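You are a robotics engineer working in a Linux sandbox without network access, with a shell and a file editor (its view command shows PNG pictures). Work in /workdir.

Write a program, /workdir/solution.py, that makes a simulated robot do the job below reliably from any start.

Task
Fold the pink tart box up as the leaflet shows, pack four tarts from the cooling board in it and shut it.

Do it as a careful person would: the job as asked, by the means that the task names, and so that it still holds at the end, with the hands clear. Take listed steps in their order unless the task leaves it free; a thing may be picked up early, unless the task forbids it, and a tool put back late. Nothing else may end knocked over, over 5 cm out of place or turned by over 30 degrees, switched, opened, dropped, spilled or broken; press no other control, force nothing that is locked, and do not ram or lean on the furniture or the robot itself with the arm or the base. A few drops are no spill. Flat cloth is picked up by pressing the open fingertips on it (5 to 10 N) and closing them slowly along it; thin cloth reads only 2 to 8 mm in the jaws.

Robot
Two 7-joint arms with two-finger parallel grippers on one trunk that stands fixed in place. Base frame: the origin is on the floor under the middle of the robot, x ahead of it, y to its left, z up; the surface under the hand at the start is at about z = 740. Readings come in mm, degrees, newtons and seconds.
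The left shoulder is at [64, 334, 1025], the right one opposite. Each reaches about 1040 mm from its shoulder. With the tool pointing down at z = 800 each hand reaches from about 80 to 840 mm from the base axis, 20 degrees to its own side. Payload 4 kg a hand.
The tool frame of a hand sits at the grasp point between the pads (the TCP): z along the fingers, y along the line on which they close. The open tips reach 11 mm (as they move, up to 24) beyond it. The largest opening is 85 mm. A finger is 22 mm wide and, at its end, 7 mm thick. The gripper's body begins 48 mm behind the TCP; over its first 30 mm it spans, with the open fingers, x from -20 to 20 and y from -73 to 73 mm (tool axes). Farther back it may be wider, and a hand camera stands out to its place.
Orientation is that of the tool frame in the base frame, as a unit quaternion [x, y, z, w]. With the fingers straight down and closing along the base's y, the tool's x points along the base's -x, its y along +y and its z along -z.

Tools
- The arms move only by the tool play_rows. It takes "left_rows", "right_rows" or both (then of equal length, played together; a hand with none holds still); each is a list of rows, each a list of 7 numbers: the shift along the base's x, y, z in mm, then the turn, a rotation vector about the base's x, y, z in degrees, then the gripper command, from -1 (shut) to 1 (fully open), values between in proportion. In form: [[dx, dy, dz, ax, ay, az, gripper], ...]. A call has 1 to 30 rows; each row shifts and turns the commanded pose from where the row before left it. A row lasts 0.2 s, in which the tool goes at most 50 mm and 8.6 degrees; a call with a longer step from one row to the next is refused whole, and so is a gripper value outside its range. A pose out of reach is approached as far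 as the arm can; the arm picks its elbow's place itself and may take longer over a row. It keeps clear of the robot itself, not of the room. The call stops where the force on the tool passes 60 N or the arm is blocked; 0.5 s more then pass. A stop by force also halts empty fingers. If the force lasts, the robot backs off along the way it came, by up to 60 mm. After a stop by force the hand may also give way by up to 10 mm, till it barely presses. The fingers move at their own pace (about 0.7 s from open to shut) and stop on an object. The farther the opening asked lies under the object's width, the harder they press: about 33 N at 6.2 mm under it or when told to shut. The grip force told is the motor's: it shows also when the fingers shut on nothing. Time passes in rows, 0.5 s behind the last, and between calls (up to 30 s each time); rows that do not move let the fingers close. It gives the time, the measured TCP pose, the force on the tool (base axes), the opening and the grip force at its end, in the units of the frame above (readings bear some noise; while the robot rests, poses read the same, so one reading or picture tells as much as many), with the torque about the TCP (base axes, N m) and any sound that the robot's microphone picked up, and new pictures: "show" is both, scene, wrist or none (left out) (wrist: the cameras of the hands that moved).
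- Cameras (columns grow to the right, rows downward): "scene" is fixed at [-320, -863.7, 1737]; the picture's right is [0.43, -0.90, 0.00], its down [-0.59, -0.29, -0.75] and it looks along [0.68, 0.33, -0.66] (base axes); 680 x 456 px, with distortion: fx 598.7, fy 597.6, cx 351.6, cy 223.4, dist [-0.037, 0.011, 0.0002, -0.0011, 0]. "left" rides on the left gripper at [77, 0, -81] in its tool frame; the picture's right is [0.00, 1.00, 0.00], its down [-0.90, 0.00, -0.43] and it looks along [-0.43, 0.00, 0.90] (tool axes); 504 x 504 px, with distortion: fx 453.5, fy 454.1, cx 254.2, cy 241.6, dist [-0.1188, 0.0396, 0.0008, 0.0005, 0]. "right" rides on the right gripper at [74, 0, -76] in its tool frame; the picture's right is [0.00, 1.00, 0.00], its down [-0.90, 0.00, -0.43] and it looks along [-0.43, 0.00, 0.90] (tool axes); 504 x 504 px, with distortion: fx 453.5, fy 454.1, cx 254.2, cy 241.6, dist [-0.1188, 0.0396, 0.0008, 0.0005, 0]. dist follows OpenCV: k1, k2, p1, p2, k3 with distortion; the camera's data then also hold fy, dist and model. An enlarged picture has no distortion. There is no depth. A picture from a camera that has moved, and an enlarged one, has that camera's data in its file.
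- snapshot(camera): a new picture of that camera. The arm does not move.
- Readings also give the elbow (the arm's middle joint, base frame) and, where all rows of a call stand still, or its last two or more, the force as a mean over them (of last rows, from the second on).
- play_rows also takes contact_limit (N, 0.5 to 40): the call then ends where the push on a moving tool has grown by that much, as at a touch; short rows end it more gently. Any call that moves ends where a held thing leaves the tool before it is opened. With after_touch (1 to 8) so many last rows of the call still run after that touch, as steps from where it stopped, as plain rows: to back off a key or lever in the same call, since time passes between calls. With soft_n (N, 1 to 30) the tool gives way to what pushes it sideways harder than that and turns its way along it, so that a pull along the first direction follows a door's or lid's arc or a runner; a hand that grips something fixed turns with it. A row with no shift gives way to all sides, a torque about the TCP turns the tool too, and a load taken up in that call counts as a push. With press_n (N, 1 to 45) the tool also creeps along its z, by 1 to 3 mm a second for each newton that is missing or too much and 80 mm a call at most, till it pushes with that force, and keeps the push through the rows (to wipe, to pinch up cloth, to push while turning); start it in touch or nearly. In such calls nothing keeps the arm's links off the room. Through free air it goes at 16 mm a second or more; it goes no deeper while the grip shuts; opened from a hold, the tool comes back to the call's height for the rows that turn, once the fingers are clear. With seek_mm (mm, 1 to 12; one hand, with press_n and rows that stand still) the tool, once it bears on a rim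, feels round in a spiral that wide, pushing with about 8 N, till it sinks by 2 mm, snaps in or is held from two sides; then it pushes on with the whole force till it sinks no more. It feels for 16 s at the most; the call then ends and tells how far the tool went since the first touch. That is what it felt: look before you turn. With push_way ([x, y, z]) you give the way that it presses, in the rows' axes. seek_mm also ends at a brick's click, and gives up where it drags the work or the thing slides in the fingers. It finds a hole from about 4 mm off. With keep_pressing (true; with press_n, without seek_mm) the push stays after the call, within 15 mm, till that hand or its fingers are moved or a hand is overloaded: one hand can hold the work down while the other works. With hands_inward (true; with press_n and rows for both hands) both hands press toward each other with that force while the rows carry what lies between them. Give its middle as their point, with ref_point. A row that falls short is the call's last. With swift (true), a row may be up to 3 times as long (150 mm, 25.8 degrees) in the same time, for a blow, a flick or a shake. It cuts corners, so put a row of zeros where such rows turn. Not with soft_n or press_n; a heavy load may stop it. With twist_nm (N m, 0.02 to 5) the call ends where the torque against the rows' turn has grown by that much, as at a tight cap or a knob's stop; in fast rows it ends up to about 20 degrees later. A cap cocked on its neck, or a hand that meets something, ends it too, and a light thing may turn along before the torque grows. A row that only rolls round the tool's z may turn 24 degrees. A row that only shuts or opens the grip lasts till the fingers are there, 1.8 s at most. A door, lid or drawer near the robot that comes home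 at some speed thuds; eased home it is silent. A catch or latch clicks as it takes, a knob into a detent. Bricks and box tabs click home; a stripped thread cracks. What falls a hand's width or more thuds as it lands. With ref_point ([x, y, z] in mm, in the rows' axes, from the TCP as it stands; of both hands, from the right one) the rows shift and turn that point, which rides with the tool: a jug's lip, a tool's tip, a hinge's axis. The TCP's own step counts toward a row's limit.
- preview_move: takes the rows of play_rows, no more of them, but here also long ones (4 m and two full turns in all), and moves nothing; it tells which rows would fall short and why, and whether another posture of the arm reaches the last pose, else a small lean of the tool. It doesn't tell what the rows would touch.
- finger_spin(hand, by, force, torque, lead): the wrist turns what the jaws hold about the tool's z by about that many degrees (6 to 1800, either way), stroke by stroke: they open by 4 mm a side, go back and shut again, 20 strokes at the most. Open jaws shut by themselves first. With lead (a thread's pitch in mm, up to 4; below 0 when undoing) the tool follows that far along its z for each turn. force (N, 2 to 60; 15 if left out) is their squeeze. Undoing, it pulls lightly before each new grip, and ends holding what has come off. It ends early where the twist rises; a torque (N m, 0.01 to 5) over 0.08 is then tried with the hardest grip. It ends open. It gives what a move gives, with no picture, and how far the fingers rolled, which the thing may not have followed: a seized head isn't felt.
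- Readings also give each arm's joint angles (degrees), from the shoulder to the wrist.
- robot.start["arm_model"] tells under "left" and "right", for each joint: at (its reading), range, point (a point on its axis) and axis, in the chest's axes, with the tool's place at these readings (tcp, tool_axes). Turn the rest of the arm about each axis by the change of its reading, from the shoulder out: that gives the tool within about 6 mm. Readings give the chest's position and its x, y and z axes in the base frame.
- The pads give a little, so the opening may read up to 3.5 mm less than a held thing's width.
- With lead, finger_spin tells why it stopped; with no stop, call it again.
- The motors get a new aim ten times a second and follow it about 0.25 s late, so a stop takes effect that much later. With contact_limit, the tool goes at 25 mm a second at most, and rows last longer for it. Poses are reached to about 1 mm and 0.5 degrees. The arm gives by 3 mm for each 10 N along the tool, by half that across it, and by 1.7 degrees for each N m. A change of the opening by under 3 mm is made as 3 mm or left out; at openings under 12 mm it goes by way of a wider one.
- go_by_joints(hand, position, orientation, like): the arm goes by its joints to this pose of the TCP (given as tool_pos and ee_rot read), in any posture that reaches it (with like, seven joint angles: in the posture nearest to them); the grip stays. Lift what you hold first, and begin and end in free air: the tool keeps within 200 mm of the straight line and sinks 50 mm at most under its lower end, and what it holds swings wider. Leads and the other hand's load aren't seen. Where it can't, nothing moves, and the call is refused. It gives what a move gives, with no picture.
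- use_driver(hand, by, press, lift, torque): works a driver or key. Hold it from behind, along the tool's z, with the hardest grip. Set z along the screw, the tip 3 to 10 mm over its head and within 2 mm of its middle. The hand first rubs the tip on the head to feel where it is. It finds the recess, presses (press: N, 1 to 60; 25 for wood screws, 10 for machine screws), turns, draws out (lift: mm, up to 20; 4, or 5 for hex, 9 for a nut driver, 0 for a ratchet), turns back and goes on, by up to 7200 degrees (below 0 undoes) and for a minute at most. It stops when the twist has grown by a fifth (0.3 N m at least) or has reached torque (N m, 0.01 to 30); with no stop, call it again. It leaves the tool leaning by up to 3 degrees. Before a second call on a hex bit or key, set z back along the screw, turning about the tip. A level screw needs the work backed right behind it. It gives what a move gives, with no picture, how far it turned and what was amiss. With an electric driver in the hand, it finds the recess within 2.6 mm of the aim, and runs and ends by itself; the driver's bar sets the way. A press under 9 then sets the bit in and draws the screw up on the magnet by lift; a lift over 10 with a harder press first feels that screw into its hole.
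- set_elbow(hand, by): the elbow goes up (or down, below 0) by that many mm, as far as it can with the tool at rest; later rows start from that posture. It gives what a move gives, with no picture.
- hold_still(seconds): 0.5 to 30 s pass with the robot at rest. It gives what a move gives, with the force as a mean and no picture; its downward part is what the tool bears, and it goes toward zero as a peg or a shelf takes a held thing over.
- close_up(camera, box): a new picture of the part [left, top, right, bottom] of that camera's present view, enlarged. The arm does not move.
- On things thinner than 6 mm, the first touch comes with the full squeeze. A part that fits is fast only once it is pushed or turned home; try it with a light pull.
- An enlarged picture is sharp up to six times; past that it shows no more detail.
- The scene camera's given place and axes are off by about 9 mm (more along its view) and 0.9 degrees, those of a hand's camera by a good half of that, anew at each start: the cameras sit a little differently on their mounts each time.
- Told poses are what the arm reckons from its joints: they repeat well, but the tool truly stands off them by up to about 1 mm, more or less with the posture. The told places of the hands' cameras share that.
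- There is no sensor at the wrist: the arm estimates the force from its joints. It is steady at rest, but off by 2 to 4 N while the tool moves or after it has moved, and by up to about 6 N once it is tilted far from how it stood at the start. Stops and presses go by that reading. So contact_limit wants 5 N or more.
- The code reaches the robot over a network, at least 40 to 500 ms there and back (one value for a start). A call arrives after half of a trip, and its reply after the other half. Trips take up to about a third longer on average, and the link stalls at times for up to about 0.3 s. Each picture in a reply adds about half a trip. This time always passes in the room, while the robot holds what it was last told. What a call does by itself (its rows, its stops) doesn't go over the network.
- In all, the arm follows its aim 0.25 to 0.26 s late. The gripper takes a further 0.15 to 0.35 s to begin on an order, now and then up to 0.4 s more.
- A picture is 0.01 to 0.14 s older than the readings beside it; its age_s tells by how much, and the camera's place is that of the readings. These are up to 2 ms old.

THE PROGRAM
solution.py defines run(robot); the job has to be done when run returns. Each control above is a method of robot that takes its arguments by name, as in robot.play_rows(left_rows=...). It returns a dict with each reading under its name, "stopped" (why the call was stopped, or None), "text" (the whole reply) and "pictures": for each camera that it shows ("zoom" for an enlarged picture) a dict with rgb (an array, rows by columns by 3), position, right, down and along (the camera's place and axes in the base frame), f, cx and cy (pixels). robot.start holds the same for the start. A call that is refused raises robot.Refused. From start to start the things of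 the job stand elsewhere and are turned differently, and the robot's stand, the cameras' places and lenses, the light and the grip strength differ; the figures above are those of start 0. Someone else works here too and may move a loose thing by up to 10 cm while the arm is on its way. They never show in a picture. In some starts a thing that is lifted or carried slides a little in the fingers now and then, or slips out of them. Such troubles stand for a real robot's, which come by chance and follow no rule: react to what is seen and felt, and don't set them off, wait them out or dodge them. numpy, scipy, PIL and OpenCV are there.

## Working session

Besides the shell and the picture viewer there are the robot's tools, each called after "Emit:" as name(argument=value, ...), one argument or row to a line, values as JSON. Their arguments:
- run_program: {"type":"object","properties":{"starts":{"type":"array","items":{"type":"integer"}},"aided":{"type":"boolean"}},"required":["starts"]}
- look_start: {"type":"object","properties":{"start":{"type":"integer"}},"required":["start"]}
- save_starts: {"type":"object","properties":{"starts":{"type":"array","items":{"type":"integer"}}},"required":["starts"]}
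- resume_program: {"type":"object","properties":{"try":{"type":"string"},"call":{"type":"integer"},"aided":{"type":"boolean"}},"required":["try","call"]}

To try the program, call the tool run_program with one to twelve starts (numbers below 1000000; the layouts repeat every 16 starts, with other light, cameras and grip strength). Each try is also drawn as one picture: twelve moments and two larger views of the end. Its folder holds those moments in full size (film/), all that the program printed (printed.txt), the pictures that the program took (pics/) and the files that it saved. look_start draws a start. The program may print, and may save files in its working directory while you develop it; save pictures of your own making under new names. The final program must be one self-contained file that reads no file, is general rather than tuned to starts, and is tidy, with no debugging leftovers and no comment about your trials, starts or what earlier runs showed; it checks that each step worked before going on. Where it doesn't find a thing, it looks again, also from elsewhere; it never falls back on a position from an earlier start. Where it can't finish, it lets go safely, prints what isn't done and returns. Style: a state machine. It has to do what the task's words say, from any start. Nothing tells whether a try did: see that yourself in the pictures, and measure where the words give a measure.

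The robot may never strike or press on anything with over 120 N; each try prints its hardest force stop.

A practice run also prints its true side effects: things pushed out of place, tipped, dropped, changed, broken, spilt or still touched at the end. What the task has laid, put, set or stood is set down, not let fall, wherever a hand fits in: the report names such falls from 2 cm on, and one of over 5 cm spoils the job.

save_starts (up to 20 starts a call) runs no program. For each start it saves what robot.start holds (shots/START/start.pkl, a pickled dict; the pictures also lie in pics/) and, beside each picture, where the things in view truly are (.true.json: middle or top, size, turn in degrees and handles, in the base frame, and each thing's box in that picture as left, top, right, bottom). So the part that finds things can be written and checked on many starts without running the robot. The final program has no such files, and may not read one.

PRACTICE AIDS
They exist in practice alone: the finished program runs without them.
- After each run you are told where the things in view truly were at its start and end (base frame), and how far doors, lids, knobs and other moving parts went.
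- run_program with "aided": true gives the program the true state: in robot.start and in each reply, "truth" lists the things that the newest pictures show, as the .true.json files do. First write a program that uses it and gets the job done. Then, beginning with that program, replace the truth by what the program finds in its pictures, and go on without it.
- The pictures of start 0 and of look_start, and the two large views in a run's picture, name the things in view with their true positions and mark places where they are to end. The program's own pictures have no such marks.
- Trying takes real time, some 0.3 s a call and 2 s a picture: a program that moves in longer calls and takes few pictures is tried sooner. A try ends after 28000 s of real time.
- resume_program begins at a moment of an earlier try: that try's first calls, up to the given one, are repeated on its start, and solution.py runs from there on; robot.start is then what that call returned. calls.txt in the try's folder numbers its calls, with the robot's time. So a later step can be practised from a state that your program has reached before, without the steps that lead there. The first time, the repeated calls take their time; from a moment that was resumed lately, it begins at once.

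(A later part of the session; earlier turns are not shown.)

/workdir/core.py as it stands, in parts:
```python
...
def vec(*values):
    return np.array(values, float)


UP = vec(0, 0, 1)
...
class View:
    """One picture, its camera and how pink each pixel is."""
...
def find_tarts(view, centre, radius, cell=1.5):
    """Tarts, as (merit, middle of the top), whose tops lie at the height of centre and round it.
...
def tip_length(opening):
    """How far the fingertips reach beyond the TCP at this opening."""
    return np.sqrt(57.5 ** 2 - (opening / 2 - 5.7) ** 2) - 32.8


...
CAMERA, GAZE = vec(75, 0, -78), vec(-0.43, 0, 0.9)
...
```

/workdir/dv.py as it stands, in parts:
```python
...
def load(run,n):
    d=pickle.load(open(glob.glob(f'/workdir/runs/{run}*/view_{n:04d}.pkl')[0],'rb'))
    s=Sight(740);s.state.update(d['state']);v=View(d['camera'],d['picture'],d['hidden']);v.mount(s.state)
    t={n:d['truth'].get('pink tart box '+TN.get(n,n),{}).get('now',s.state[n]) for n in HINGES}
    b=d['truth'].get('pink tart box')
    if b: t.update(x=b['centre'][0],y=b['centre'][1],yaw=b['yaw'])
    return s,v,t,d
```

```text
start 219: the program ran to its end; ended at 1073 s after 525 calls; force stops 0; side effects: none; picture: runs/087_start219/film.png
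truly, at the start (base frame, mm): pink tart box middle [570.0, -336.0, 741.0], turned 132.0 degrees; tart middle [784.0, -108.0, 759.0], turned -164.0 degrees; pink tart box inside top [569.0, -338.0, 743.0], turned 132.0 degrees; tart middle [806.0, -188.0, 759.0], turned -127.0 degrees; tart middle [828.0, -268.0, 759.0], turned -90.0 degrees; tart middle [851.0, -348.0, 759.0], turned -53.0 degrees; pink tart box right back ear middle [429.0, -332.0, 741.0], turned to 0.0 degrees (shut 90.0, open 0.0); pink tart box back wall middle [493.0, -405.0, 741.0], turned to -0.0 degrees (shut 90.0, open 0.0); pink tart box right side middle [505.0, -263.0, 741.0], turned to 0.0 degrees (shut 90.0, open 0.0); pink tart box right lid wing middle [359.0, -406.0, 741.0], turned to 0.0 degrees (shut 90.0, open 0.0); pink tart box lid middle [420.0, -470.0, 741.0], turned to 0.0 degrees (shut 90.0, open 0.0); pink tart box left back ear middle [559.0, -478.0, 741.0], turned to 0.0 degrees (shut 90.0, open 0.0); pink tart box right front ear middle [584.0, -193.0, 741.0], turned to -0.0 degrees (shut 90.0, open 0.0); pink tart box left lid wing middle [477.0, -538.0, 741.0], turned to 0.0 degrees (shut 90.0, open 0.0); pink tart box lid flap middle [350.0, -533.0, 741.0], turned to 0.0 degrees (shut 90.0, open 0.0); pink tart box left side middle [636.0, -410.0, 741.0], turned to 0.0 degrees (shut 90.0, open 0.0)
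truly, at the end (base frame, mm): pink tart box middle [535.0, -299.0, 741.0], turned 135.0 degrees; pink tart box inside top [533.0, -300.0, 743.0], turned 135.0 degrees; pink tart box right side middle [481.0, -245.0, 763.0], turned to 89.7 degrees (shut 90.0, open 0.0); pink tart box right lid wing middle [481.0, -252.0, 768.0], turned to 93.9 degrees (shut 90.0, open 0.0); pink tart box wall top middle [590.0, -243.0, 785.0], turned to 83.8 degrees (shut 90.0, open 0.0); pink tart box lid flap middle [584.0, -249.0, 767.0], turned to 86.3 degrees (shut 90.0, open 0.0); pink tart box right back ear middle [442.0, -317.0, 763.0], turned to 89.3 degrees (shut 90.0, open 0.0); pink tart box inner wall middle [588.0, -246.0, 764.0], turned to 95.2 degrees (shut 90.0, open 0.0); pink tart box front wall middle [593.0, -241.0, 763.0], turned to 89.3 degrees (shut 90.0, open 0.0); pink tart box lid middle [530.0, -304.0, 784.0], turned to 93.2 degrees (shut 90.0, open 0.0); pink tart box back wall middle [476.0, -357.0, 763.0], turned to 87.1 degrees (shut 90.0, open 0.0); pink tart box left back ear middle [516.0, -391.0, 763.0], turned to 89.3 degrees (shut 90.0, open 0.0); pink tart box left lid wing middle [581.0, -352.0, 768.0], turned to 96.3 degrees (shut 90.0, open 0.0); pink tart box left side middle [589.0, -353.0, 763.0], turned to 89.8 degrees (shut 90.0, open 0.0); crate end middle [287.0, -731.0, 810.0], turned -135.0 degrees; crate end middle [260.0, -758.0, 810.0], turned -135.0 degrees
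truly, parts that move: pink tart box right back ear turns from 90 (shut) to 0 (open) degrees: 0 at the start, -62.5 to 157.7 on the way, 89.3 at the end; pink tart box back wall turns from 90 (shut) to 0 (open) degrees: -0 at the start, -0 to 90.6 on the way, 87.1 at the end; pink tart box right side turns from 90 (shut) to 0 (open) degrees: 0 at the start, 0 to 155.8 on the way, 89.7 at the end; pink tart box right lid wing turns from 90 (shut) to 0 (open) degrees: 0 at the start, 0 to 158.9 on the way, 93.9 at the end; pink tart box lid turns from 90 (shut) to 0 (open) degrees: 0 at the start, -2.4 to 93.2 on the way, 93.2 at the end; pink tart box left back ear turns from 90 (shut) to 0 (open) degrees: 0 at the start, -68.1 to 156.9 on the way, 89.3 at the end; pink tart box right front ear turns from 90 (shut) to 0 (open) degrees: -0 at the start, -62.5 to 142.4 on the way, 89.5 at the end; pink tart box left lid wing turns from 90 (shut) to 0 (open) degrees: 0 at the start, 0 to 162.9 on the way, 96.3 at the end
```

```bash
cd /workdir; ls runs/087_start208 ; ls runs/087_start208/pics | tail -12; ls runs/087_start208/film; tail -5 runs/087_start208/calls.txt | cut -c1-200; cat runs/087_start210/printed.txt
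```

```text
calls.txt
film
film.png
pics
printed.txt
solution.py
520_right.json
520_right.png
522_right.json
522_right.png
524_right.json
524_right.png
531_right.json
531_right.png
563_left.json
563_left.png
574_left.json
574_left.png
00_0s.png
01_36s.png
02_62s.png
03_144s.png
04_203s.png
05_254s.png
06_360s.png
07_450s.png
08_626s.png
09_864s.png
10_959s.png
11_1102s.png
521 1082.9 s preview_move
522 1086.0 s set_elbow
523 1087.5 s play_rows
524 1087.9 s snapshot
525 1101.7 s play_rows
pick_tart: the tart is not in the fingers
```

View /workdir/runs/087_start210/film.png

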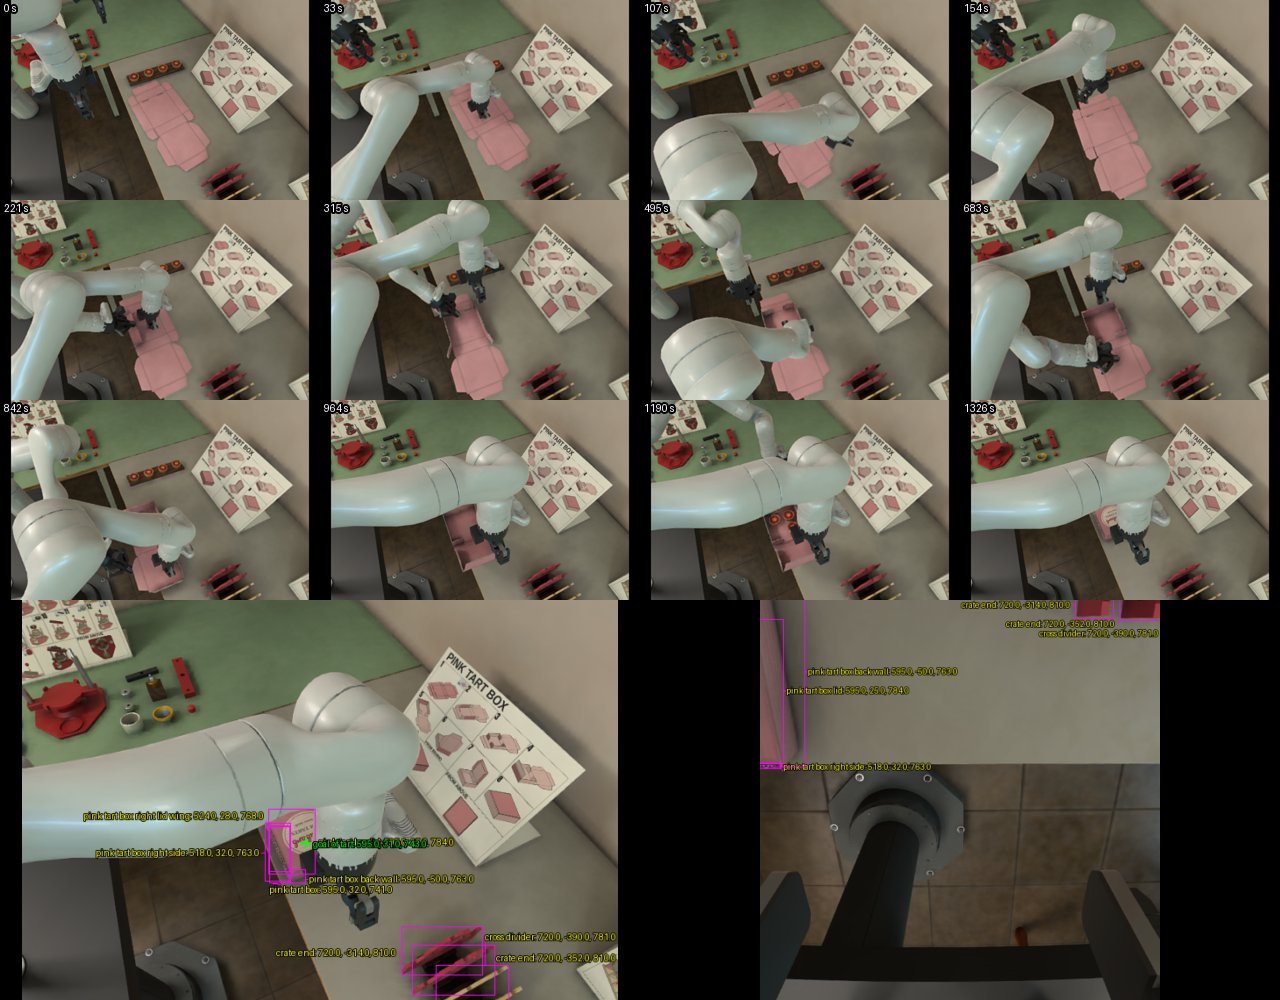

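```bash
cd /workdir && cat > ends.py <<'EOF'
import sys,glob,cv2,numpy as np
run=sys.argv[1];tiles=[]
for d in sorted(glob.glob(f'runs/{run}_start*')):
    r=sorted(glob.glob(d+'/pics/*_right.png'))[-1];l=sorted(glob.glob(d+'/pics/*_left.png'))[-1]
    t=np.hstack([cv2.resize(cv2.imread(f),(330,330),interpolation=cv2.INTER_AREA) for f in(r,l)])
    cv2.putText(t,d.split('start')[-1],(5,22),0,.7,(0,255,255),2);tiles.append(t)
while len(tiles)%3: tiles.append(tiles[0]*0)
cv2.imwrite(f'ends_{run}.png',np.vstack([np.hstack(tiles[i:i+3]) for i in range(0,len(tiles),3)]))
EOF
python ends.py 087
```

```text
(no output)
```

View /workdir/ends_087.png

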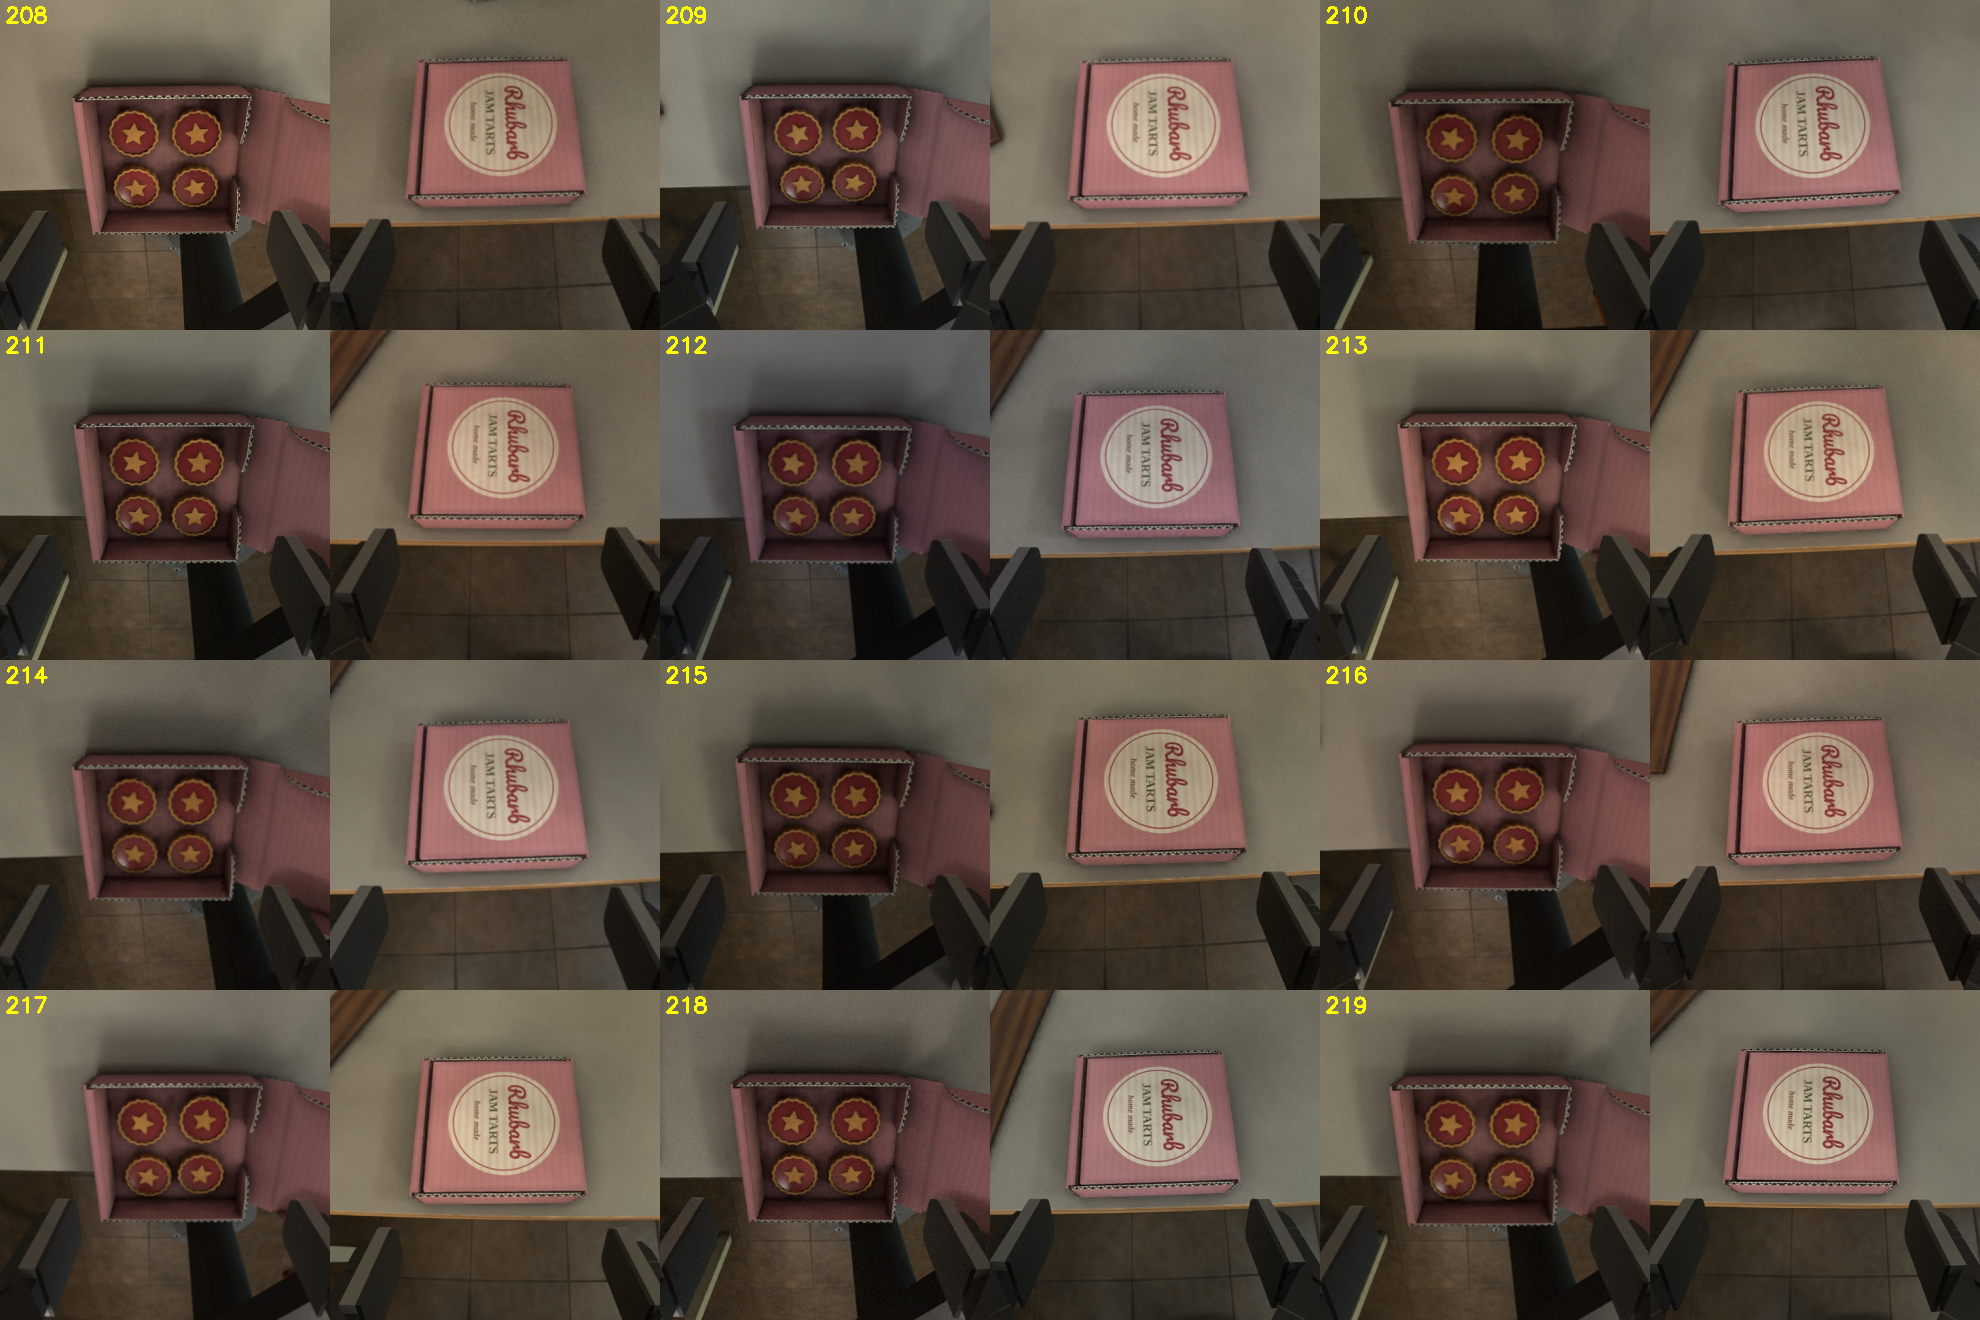

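```bash
cd /workdir && cat > seq.py <<'EOF'
import sys,glob,cv2,numpy as np
d,a,b=sys.argv[1],int(sys.argv[2]),int(sys.argv[3]);tiles=[]
for f in sorted(glob.glob(f'runs/{d}/pics/*.png')):
    n=int(f.split('/')[-1].split('_')[0])
    if a<=n<=b:
        t=cv2.resize(cv2.imread(f),(220,220),interpolation=cv2.INTER_AREA);cv2.putText(t,f.split('/')[-1][:-4],(3,15),0,.5,(0,255,255),1);tiles.append(t)
while len(tiles)%9: tiles.append(tiles[0]*0)
cv2.imwrite('seq_%s.png'%d,np.vstack([np.hstack(tiles[i:i+9]) for i in range(0,len(tiles),9)]))
EOF
mv seq.py picseq.py; python picseq.py 087_start210 480 680;python picseq.py 087_start213 430 630
```

```text
(no output)
```

View /workdir/seq_087_start210.png

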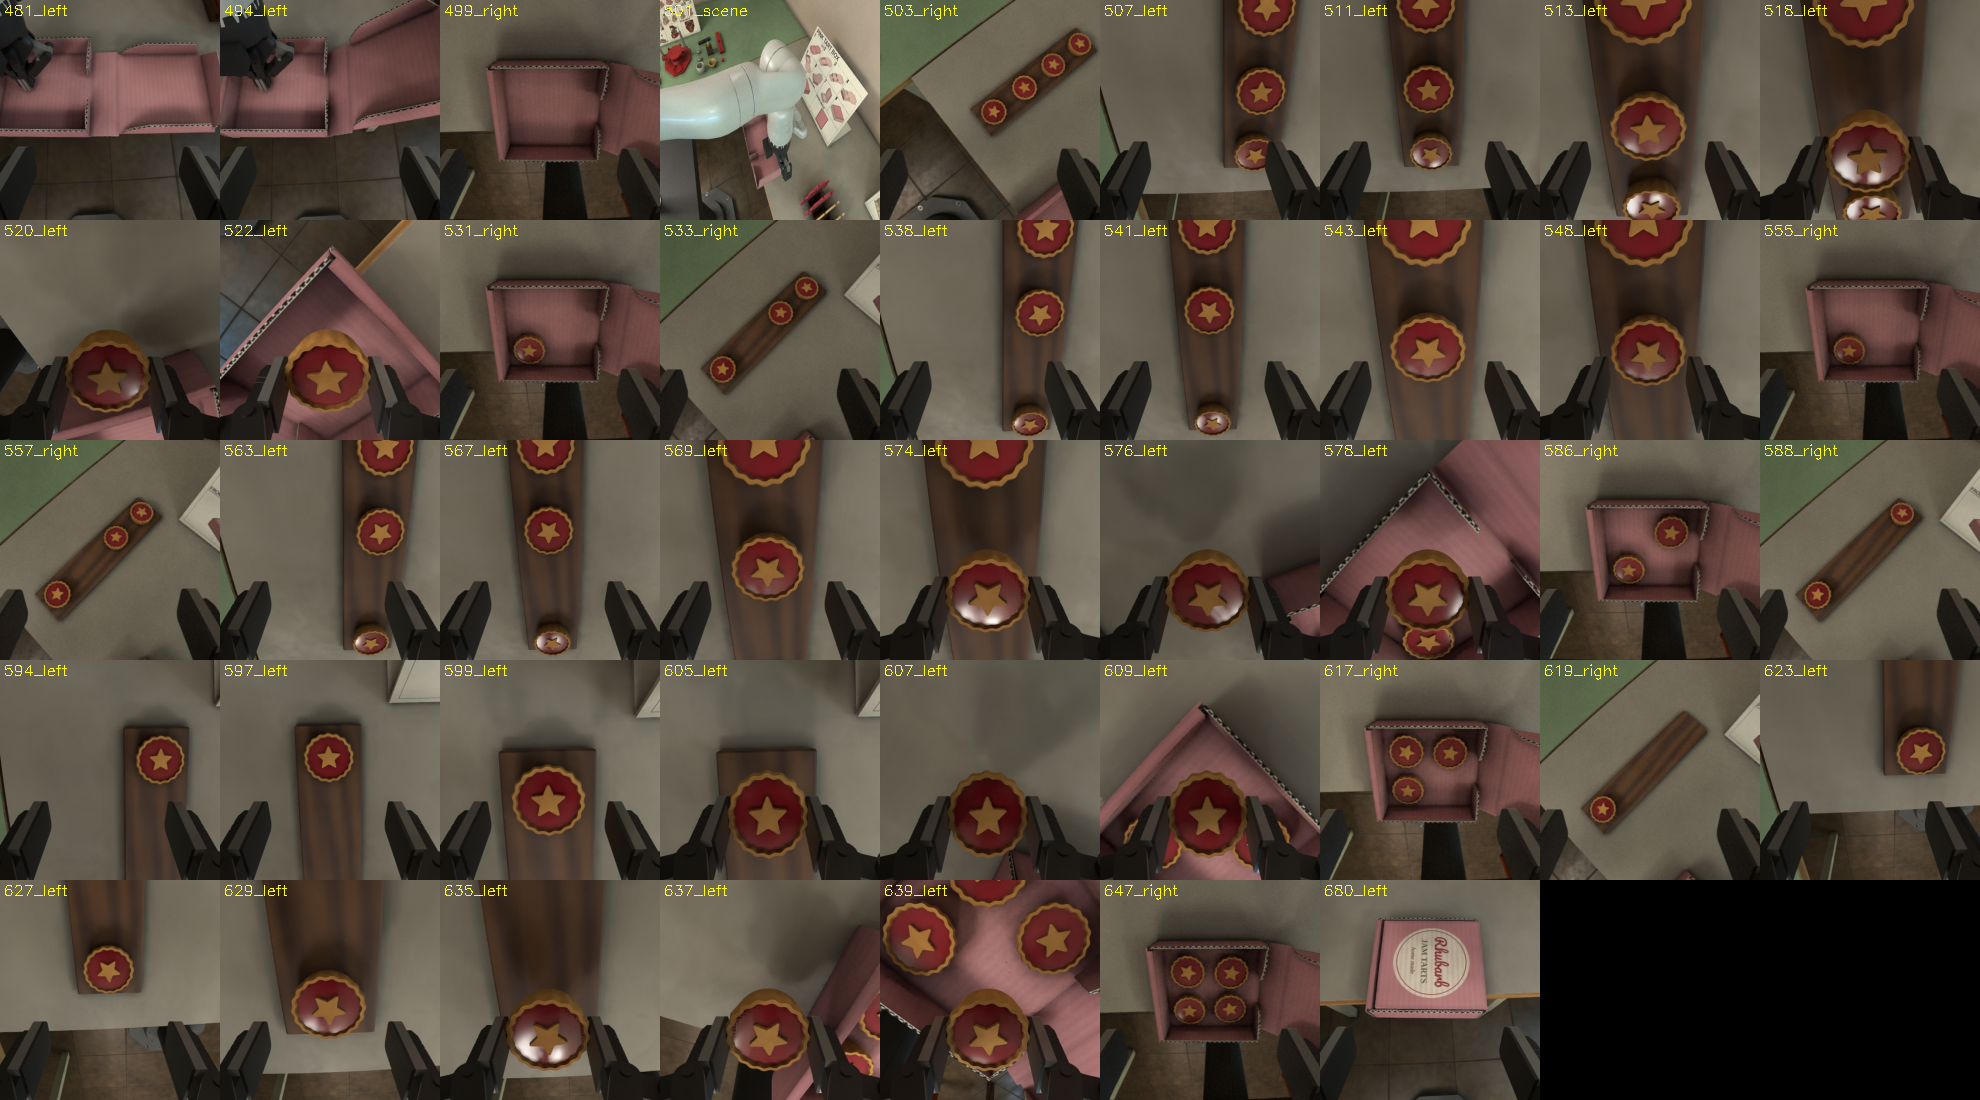

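View /workdir/seq_087_start213.png

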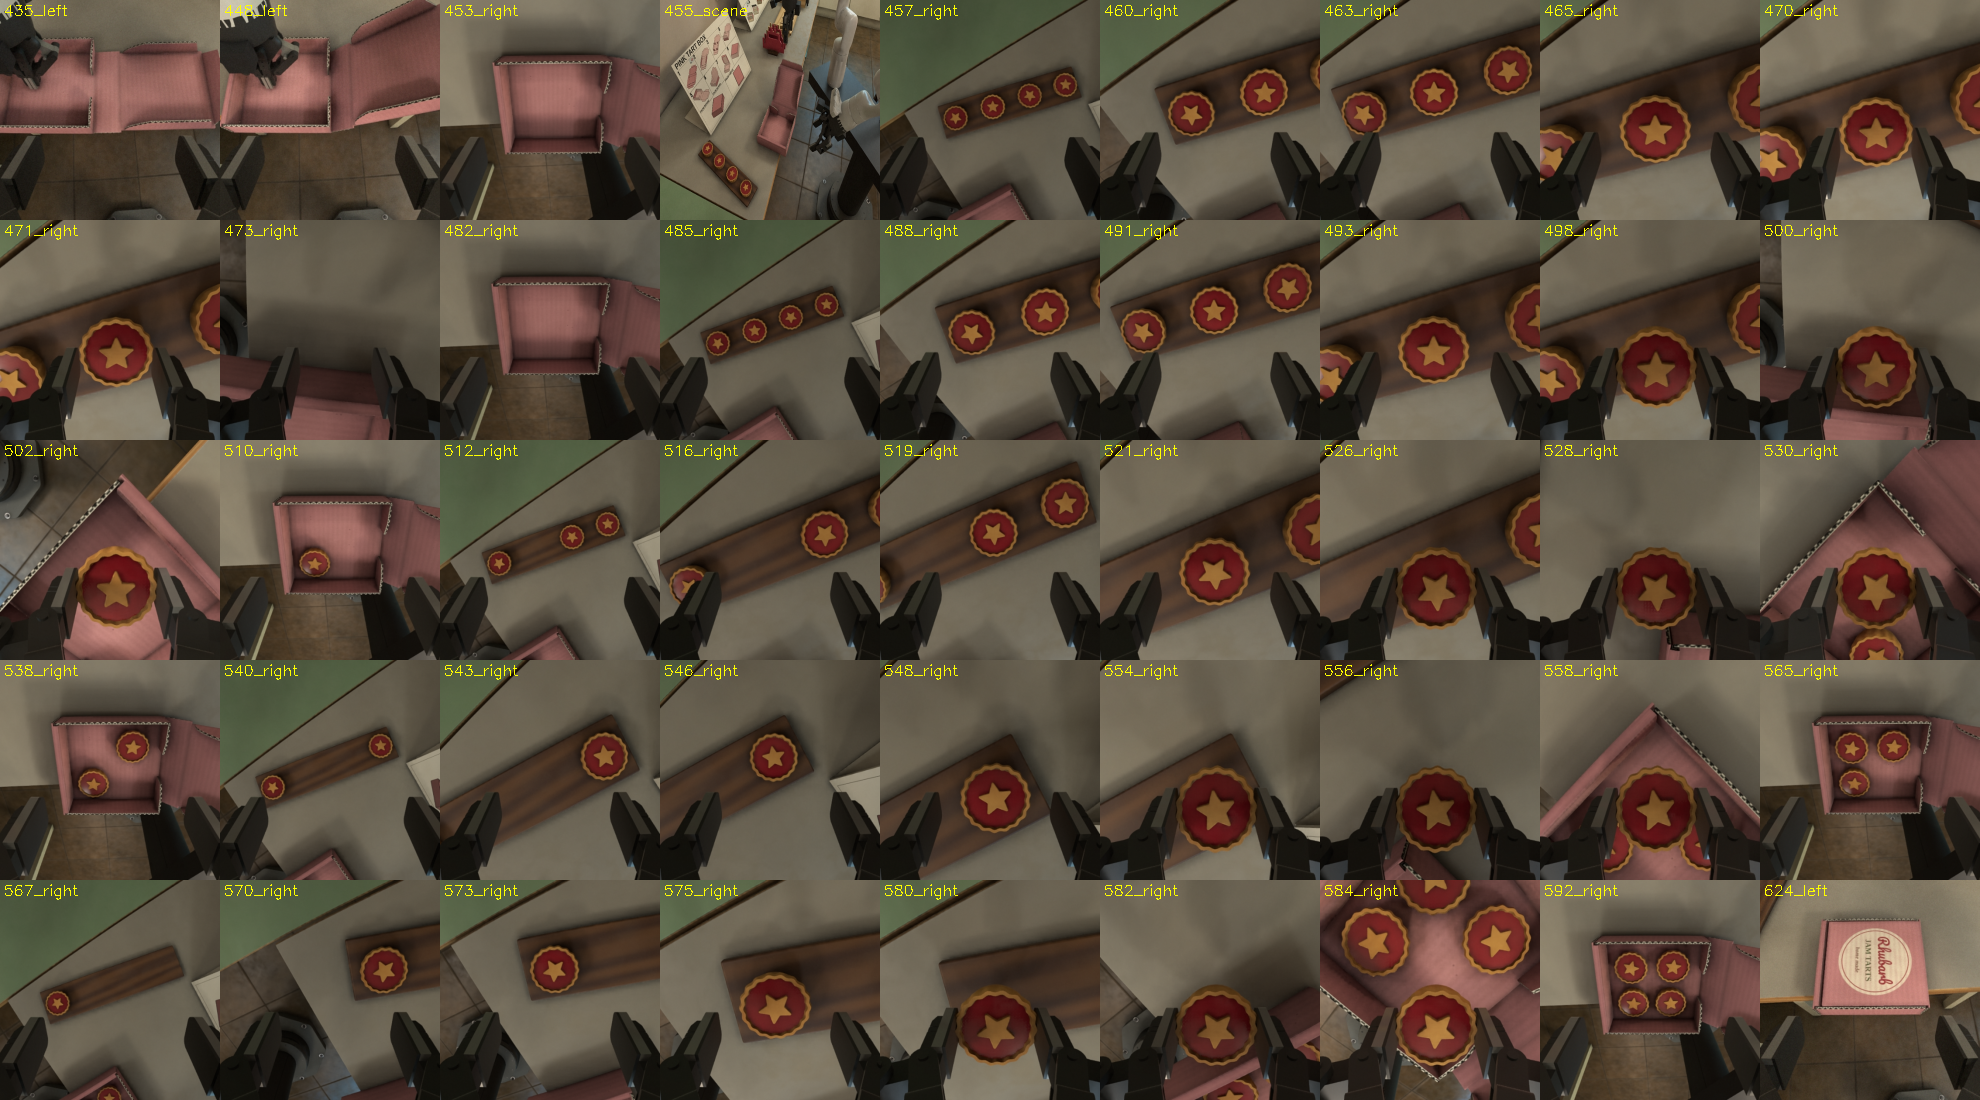

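```bash
cd /workdir; cat runs/087_start213/pics/470_right.json | head -c 700; echo; cat grips.py | head -30
```

```text
{"position": [851.2, -158.2, 893.2], "right": [0.2168, -0.9762, -0.0036], "down": [-0.9398, -0.2098, 0.2697], "along": [-0.2641, -0.0551, -0.963], "f": 453.5, "cx": 254.2, "cy": 241.6, "fy": 454.1, "dist": [-0.1188, 0.0396, 0.0008, 0.0005, 0], "model": "radial", "age_s": 0.021}
import glob,re,sys
for f in sorted(sum([glob.glob(f'runs/{g}_start*/log.txt') for g in sys.argv[1:]],[])):
    L=open(f).read().splitlines();out=[]
    for i,l in enumerate(L):
        if re.match(r'\d+ t\d+ touches:\d+<pick_tart',l) and 'STOP' not in l:
            seq=[]
            for m in L[i+1:i+22]:
                if m.startswith('FAIL'): seq.append('FAIL');break
                if 'check_box' in m or 'set_down' in m: break
                g=re.search(r' ([LR])\d+ tip.*? w([\d.]+)g([\d.]+)',m)
                if g and 'rise' not in m: seq.append((g[1] if not seq else '')+f'{float(g[2]):.0f}/{float(g[3]):.0f}'+('!' if 'left the tool' in m else ''))
            out.append(' '.join(seq))
    print(f.split('/')[1],' | '.join(out))
```

```bash
cd /workdir && ls *.png | grep -i leaf; grep -h "left the tool" runs/08[46]_start*/log.txt | cut -c1-260 | head -20; grep -h -c "left the tool" runs/08[46]_start*/log.txt | tr '\n' ' '
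```

```text
235 t471 roll_inner_wall:1391<roll_front:1619 L4 tip[9.8, -71.3, 20.3] F[-0.7, 1.2, 2.6] w26.0g3.1 j7=55/43/28/121/16/-6/-52,el591 | box[-0.7, -1.0] -0.1 FW90 WT97 IW52 LS91 LBE92 LFE92 RS91 RBE90 RFE92 STOP stopped in row 4 (left hand): the held thing left th
408 t715 grip_tart:1487<pick_tart:1740 R6 tip[-174.7, -224.7, 14.7] F[-0.3, 0.4, -1.4] w48.4g1.9 j7=8/69/4/39/-4/67/2,el437 | box[-0.0, 0.8] 0.2 FW89 WT82 IW97 BW41 FL61 LS90 LBE93 LFE90 LW96 RS90 RBE91 RFE90 RW94 STOP stopped in row 6 (right hand): the held t
434 t751 grip_tart:1487<pick_tart:1740 R6 tip[-251.2, -193.5, 14.2] F[-0.5, 2.2, -0.8] w48.0g0.4 j7=2/70/1/38/-2/63/1,el432 | box[0.2, 1.0] 0.3 FW89 WT82 IW97 BW41 FL61 LS90 LBE93 LFE90 LW96 RS90 RBE91 RFE90 RW94 STOP stopped in row 6 (right hand): the held th
461 t788 grip_tart:1487<pick_tart:1740 R6 tip[-329.3, -163.3, 18.8] F[-1.1, 1.6, -1.3] w56.4g0.9 j7=-3/71/5/36/-6/58/2,el423 | box[0.2, 0.9] 0.3 FW89 WT82 IW97 BW41 FL61 LS90 LBE93 LFE90 LW96 RS90 RBE91 RFE90 RW94 STOP stopped in row 6 (right hand): the held t
249 t459 roll_inner_wall:1391<roll_front:1619 L4 tip[8.5, -72.6, 21.2] F[-3.0, 0.8, -0.4] w24.4g2.8 j7=28/61/-38/81/74/29/-55,el494 | box[-1.5, -1.8] -0.0 FW90 WT98 IW54 LS90 LBE91 LFE90 RS90 RBE91 RFE90 STOP stopped in row 4 (left hand): the held thing left t
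417 t730 grip_tart:1487<pick_tart:1740 R6 tip[-101.6, -234.8, 16.2] F[-0.4, -0.4, 0.1] w48.0g0.5 j7=13/70/3/36/-3/74/2,el430 | box[-1.0, -0.9] 0.0 FW89 WT84 IW95 BW40 LID-2 FL58 LS90 LBE91 LFE90 LW96 RS90 RBE91 RFE90 RW94 STOP stopped in row 6 (right hand): th
470 t798 grip_tart:1487<pick_tart:1740 R6 tip[-261.2, -186.3, 16.1] F[-0.6, 0.3, 0.3] w48.8g3.4 j7=0/70/1/36/-2/64/1,el427 | box[-1.3, -0.9] 0.0 FW89 WT84 IW95 BW40 LID-2 FL58 LS90 LBE91 LFE90 LW96 RS90 RBE91 RFE90 RW94 STOP stopped in row 6 (right hand): the 
496 t831 grip_tart:1487<pick_tart:1740 R6 tip[-21.7, -258.7, 16.7] F[-1.3, -0.6, 0.1] w57.2g0.0 j7=20/67/0/42/-0/70/0,el450 | box[-1.4, -0.8] 0.0 FW89 WT84 IW95 BW40 LID-2 FL58 LS90 LBE91 LFE90 LW96 RS90 RBE91 RFE90 RW94 STOP stopped in row 6 (right hand): the
216 t468 roll_inner_wall:1391<roll_front:1619 L4 tip[9.1, -70.0, 23.1] F[-0.0, 0.3, 2.8] w25.3g2.0 j7=35/60/-20/74/42/17/-28,el498 | box[-1.4, 0.9] -0.3 FW91 WT98 IW50 LS90 LBE92 LFE90 RS90 RBE90 RFE90 STOP stopped in row 4 (left hand): the held thing left the
228 t467 roll_inner_wall:1391<roll_front:1619 L4 tip[8.3, -71.5, 23.9] F[1.2, -0.4, -2.6] w24.0g3.1 j7=40/62/-23/68/48/28/-39,el488 | box[-1.3, -0.7] 0.1 FW91 WT98 IW52 LS90 LBE92 LFE90 RS90 RBE88 RFE90 STOP stopped in row 4 (left hand): the held thing left th
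427 t811 grip_tart:1487<pick_tart:1740 R6 tip[-224.7, -230.3, 15.5] F[-2.7, -2.6, -1.0] w48.5g1.0 j7=4/70/9/38/-10/57/5,el428 | box[-1.1, 0.1] 0.0 FW89 WT85 IW94 BW41 FL61 LS90 LBE91 LFE90 LW96 RS90 RBE90 RFE90 RW95 STOP stopped in row 6 (right hand): the held
480 t886 grip_tart:1487<pick_tart:1740 R6 tip[-76.0, -307.7, 16.5] F[-0.6, -3.6, 0.6] w48.8g0.7 j7=14/68/0/40/0/59/0,el441 | box[-1.1, 0.2] 0.0 FW89 WT85 IW94 BW41 FL61 LS90 LBE91 LFE90 LW96 RS90 RBE90 RFE90 RW95 STOP stopped in row 6 (right hand): the held th
226 t516 roll_inner_wall:1391<roll_front:1619 L4 tip[9.3, -70.9, 19.1] F[-4.2, -0.3, 1.0] w24.8g2.6 j7=21/71/-61/81/-86/-48/119,el427 | box[-0.7, -0.0] 0.5 FW90 WT97 IW55 LS90 LBE92 LFE90 RS90 RBE91 RFE90 STOP stopped in row 4 (left hand): the held thing left 
408 t714 grip_tart:1487<pick_tart:1740 R6 tip[-244.4, -281.8, 19.9] F[-0.8, 0.1, -0.8] w48.4g0.2 j7=7/73/9/36/-12/42/5,el407 | box[0.3, 1.6] 0.3 FW89 WT81 IW98 BW41 FL64 LS90 LBE92 LFE90 LW97 RS90 RBE90 RFE90 RW94 STOP stopped in row 6 (right hand): the held t
435 t751 grip_tart:1487<pick_tart:1740 R6 tip[-329.5, -285.1, 20.6] F[-1.2, 0.2, -2.3] w48.0g0.9 j7=-3/78/-14/34/21/28/-8,el376 | box[0.0, 1.6] 0.4 FW89 WT81 IW98 BW41 FL64 LS90 LBE92 LFE90 LW97 RS90 RBE90 RFE90 RW94 STOP stopped in row 6 (right hand): the hel
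234 t462 roll_inner_wall:1391<roll_front:1619 L5 tip[9.1, -68.2, 31.1] F[-0.8, 1.2, 0.9] w30.4g3.0 j7=46/53/-8/82/28/16/-31,el537 | box[-0.5, -0.6] 0.2 FW91 WT98 IW31 LS90 LBE92 LFE90 RS90 RBE99 RFE91 STOP stopped in row 5 (left hand): the held thing left the 
235 t464 roll_inner_wall:1391<roll_front:1619 L5 tip[8.1, -71.8, 21.8] F[-2.9, 1.6, 0.2] w23.2g2.9 j7=48/54/-5/82/29/16/-33,el532 | box[-0.5, -0.6] 0.2 FW90 WT98 IW54 LS90 LBE92 LFE90 RS90 RBE99 RFE90 STOP stopped in row 5 (left hand): the held thing left the 
459 t850 grip_tart:1487<pick_tart:1740 R6 tip[-285.9, -220.1, 16.9] F[-1.6, -0.2, 0.2] w51.1g9.0 j7=2/71/3/35/-3/58/1,el421 | box[-0.0, -0.5] -0.1 FW89 WT82 IW97 BW41 FL62 LS90 LBE92 LFE90 LW97 RS90 RBE99 RFE90 RW94 STOP stopped in row 6 (right hand): the held
486 t889 grip_tart:1487<pick_tart:1740 R6 tip[-53.6, -312.0, 14.8] F[-2.2, 0.6, 1.6] w48.0g0.3 j7=20/68/1/40/-1/66/1,el441 | box[-0.3, -0.1] -0.1 FW89 WT82 IW97 BW41 FL62 LS90 LBE92 LFE90 LW97 RS90 RBE99 RFE90 RW94 STOP stopped in row 6 (right hand): the held 
222 t454 roll_inner_wall:1391<roll_front:1619 L5 tip[9.2, -67.6, 30.6] F[2.7, -0.5, 0.8] w32.5g2.7 j7=31/58/-31/80/58/24/-42,el510 | box[-0.2, -0.5] -0.3 FW91 WT98 IW29 LS90 LBE92 LFE90 RS90 RBE89 RFE92 STOP stopped in row 5 (left hand): the held thing left th
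0 1 3 4 1 0 3 1 2 4 2 1 2 2 4 2 2 2 2 0 2 2 5 0 
```

```bash
cd /workdir && cat > t_load.py <<'EOF'
import sys,glob,json,cv2,numpy as np,re
import dv
from core import *
for d in sorted(glob.glob(f'runs/{sys.argv[1]}_start*')):
    out=[]
    for f in sorted(glob.glob(d+'/pics/*.json')):
        n,cam=f.split('/')[-1][:-5].split('_')
        if cam=='scene' or int(n)<400: continue
        p=json.load(open(f));p['position']=np.array(p['position'])
        A=np.array([p[k] for k in('right','down','along')]).T@np.array([[0,1,0],[-.9026,0,-.4305],[-.4305,0,.9026]])
        pos=p['position']-A@CAMERA
        share=np.degrees(np.arccos(min(-A[2,2],1)))/45
        top=pos+UP*.5+A@vec(-3*share,0,tip_length(50)-10.5+2.5*share)
        if not (abs(top[2]-740-50)<4 or abs(top[2]-740-68)<5 or 26<top[2]-740<46): continue
        p['rgb']=cv2.imread(f[:-4]+'png')[...,::-1]
        v=View(cam,p);s=find_tarts(v,top,22,1.0)
        s=[(m,(t-pos)@A-(top-pos)@A) for m,t in s if np.linalg.norm(t-top)<30]
        out.append(f'{n}:h{top[2]-740:.0f} '+(f'm{s[0][0]:.2f} x{s[0][1][0]:.0f}y{s[0][1][1]:.0f}' if s else '--'))
    print(d[-3:],' | '.join(out))
EOF
python t_load.py 087
```

```text
208 437:h53 m0.78 x3y-1 | 439:h53 m0.77 x2y-1 | 441:h71 m0.75 x2y-1 | 465:h53 m0.79 x2y-1 | 467:h53 m0.77 x2y-1 | 469:h71 m0.74 x2y-1 | 493:h53 m0.80 x2y-1 | 495:h52 m0.76 x2y-1 | 497:h71 m0.75 x2y-1 | 520:h52 m0.74 x3y-1 | 522:h53 m0.73 x3y-1 | 524:h71 m0.71 x3y-1
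209 430:h50 m0.54 x7y2 | 432:h50 m0.53 x7y2 | 434:h68 m0.52 x6y2 | 458:h51 m0.50 x6y1 | 460:h50 m0.47 x7y1 | 462:h68 m0.50 x4y2 | 486:h50 m0.52 x4y3 | 488:h51 m0.49 x4y3 | 490:h68 m0.49 x4y3 | 513:h50 m0.52 x6y4 | 515:h50 m0.53 x6y4 | 517:h68 m0.52 x6y3
210 518:h53 m0.71 x-1y-2 | 520:h54 m0.87 x-1y-2 | 522:h72 m0.95 x-0y-2 | 574:h53 m0.74 x0y-2 | 576:h53 m0.84 x0y-2 | 578:h72 m0.86 x0y-2 | 605:h54 m0.87 x1y-2 | 607:h54 m0.83 x1y-2 | 609:h72 m0.83 x1y-2 | 635:h53 m0.63 x1y-2 | 637:h53 m0.82 x0y-2 | 639:h71 m0.85 x0y-2
211 464:h53 m0.73 x6y-0 | 466:h53 m0.66 x6y-1 | 468:h68 m0.65 x6y-1 | 470:h71 m0.71 x6y-0 | 493:h53 m0.77 x5y-0 | 495:h53 m0.71 x5y-1 | 497:h71 m0.74 x4y-0 | 521:h53 m0.74 x4y-0 | 523:h54 m0.74 x4y-0 | 525:h72 m0.72 x4y-0 | 549:h53 m0.76 x6y-0 | 551:h53 m0.77 x6y-0 | 553:h71 m0.76 x5y-0
212 449:h53 m0.56 x4y0 | 451:h53 m0.52 x4y-2 | 453:h71 m0.59 x4y-1 | 476:h53 m0.61 x4y-1 | 478:h53 m0.58 x3y-2 | 480:h71 m0.66 x3y-0 | 504:h53 m0.66 x3y-1 | 506:h53 m0.67 x3y-1 | 508:h71 m0.67 x3y-1 | 530:h53 m0.55 x4y1 | 532:h54 m0.55 x5y-0 | 535:h71 m0.58 x4y-1
213 470:h53 -- | 471:h53 -- | 473:h53 -- | 498:h53 m0.80 x5y3 | 500:h53 m0.78 x5y3 | 502:h71 m0.77 x5y3 | 526:h53 m0.80 x4y3 | 528:h53 m0.79 x4y3 | 530:h70 m0.75 x4y3 | 554:h52 m0.84 x4y3 | 556:h52 m0.84 x4y3 | 558:h69 m0.82 x4y3 | 580:h53 m0.75 x6y3 | 582:h53 m0.77 x6y3 | 584:h70 m0.77 x5y3
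214 423:h53 m0.66 x-2y-2 | 427:h72 m0.63 x-2y-2 | 451:h53 m0.68 x-3y-2 | 453:h54 m0.65 x-3y-2 | 455:h71 m0.64 x-3y-2 | 479:h53 m0.63 x-2y-2 | 481:h53 m0.60 x-2y-2 | 483:h71 m0.62 x-2y-2 | 506:h54 m0.66 x-3y-2 | 508:h53 m0.66 x-3y-3 | 510:h72 m0.66 x-3y-2
215 475:h54 m0.74 x-1y1 | 477:h53 m0.67 x-1y0 | 479:h72 m0.70 x-1y1 | 503:h54 m0.69 x-0y2 | 505:h54 m0.66 x0y-1 | 507:h72 m0.66 x0y2 | 531:h53 m0.73 x-0y1 | 533:h54 m0.70 x-0y1 | 535:h72 m0.71 x-0y1 | 557:h53 m0.73 x-0y1 | 559:h53 m0.73 x-0y1 | 562:h71 m0.72 x-0y1
216 459:h52 m0.63 x6y2 | 461:h54 m0.58 x6y-1 | 463:h71 m0.61 x6y2 | 487:h53 m0.61 x5y2 | 489:h53 m0.61 x5y2 | 491:h71 m0.62 x4y2 | 515:h53 m0.64 x4y2 | 517:h54 m0.62 x4y2 | 519:h71 m0.63 x4y2 | 541:h53 m0.64 x6y3 | 543:h53 m0.66 x6y3 | 546:h72 m0.63 x6y2
217 462:h54 m0.62 x4y6 | 464:h54 m0.60 x4y6 | 466:h72 m0.59 x4y6 | 490:h53 m0.68 x4y6 | 492:h54 m0.68 x4y6 | 494:h72 m0.65 x3y6 | 518:h53 m0.64 x3y6 | 520:h53 m0.64 x3y6 | 522:h71 m0.64 x3y6 | 544:h53 m0.79 x4y6 | 547:h53 m0.79 x4y6 | 549:h71 m0.77 x4y6
218 518:h53 m0.66 x5y-2 | 520:h53 m0.62 x5y-4 | 522:h71 m0.66 x5y-2 | 545:h52 m0.72 x5y-2 | 547:h52 m0.63 x5y-3 | 549:h70 m0.71 x5y-2 | 571:h53 m0.70 x4y-2 | 573:h52 m0.71 x4y-2 | 575:h71 m0.70 x4y-3 | 598:h53 m0.70 x5y-2 | 600:h52 m0.72 x5y-2 | 602:h71 m0.71 x4y-3
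219 439:h51 m0.95 x0y-1 | 441:h51 m0.88 x0y-1 | 443:h69 m0.92 x1y-1 | 466:h53 m0.91 x0y-1 | 468:h52 m0.85 x0y-1 | 470:h70 m0.87 x0y-1 | 494:h53 m0.91 x1y-1 | 496:h52 m0.90 x1y-1 | 498:h70 m0.89 x1y-1 | 521:h53 m0.85 x2y-1 | 523:h52 m0.84 x2y-1 | 525:h71 m0.84 x2y-1
```

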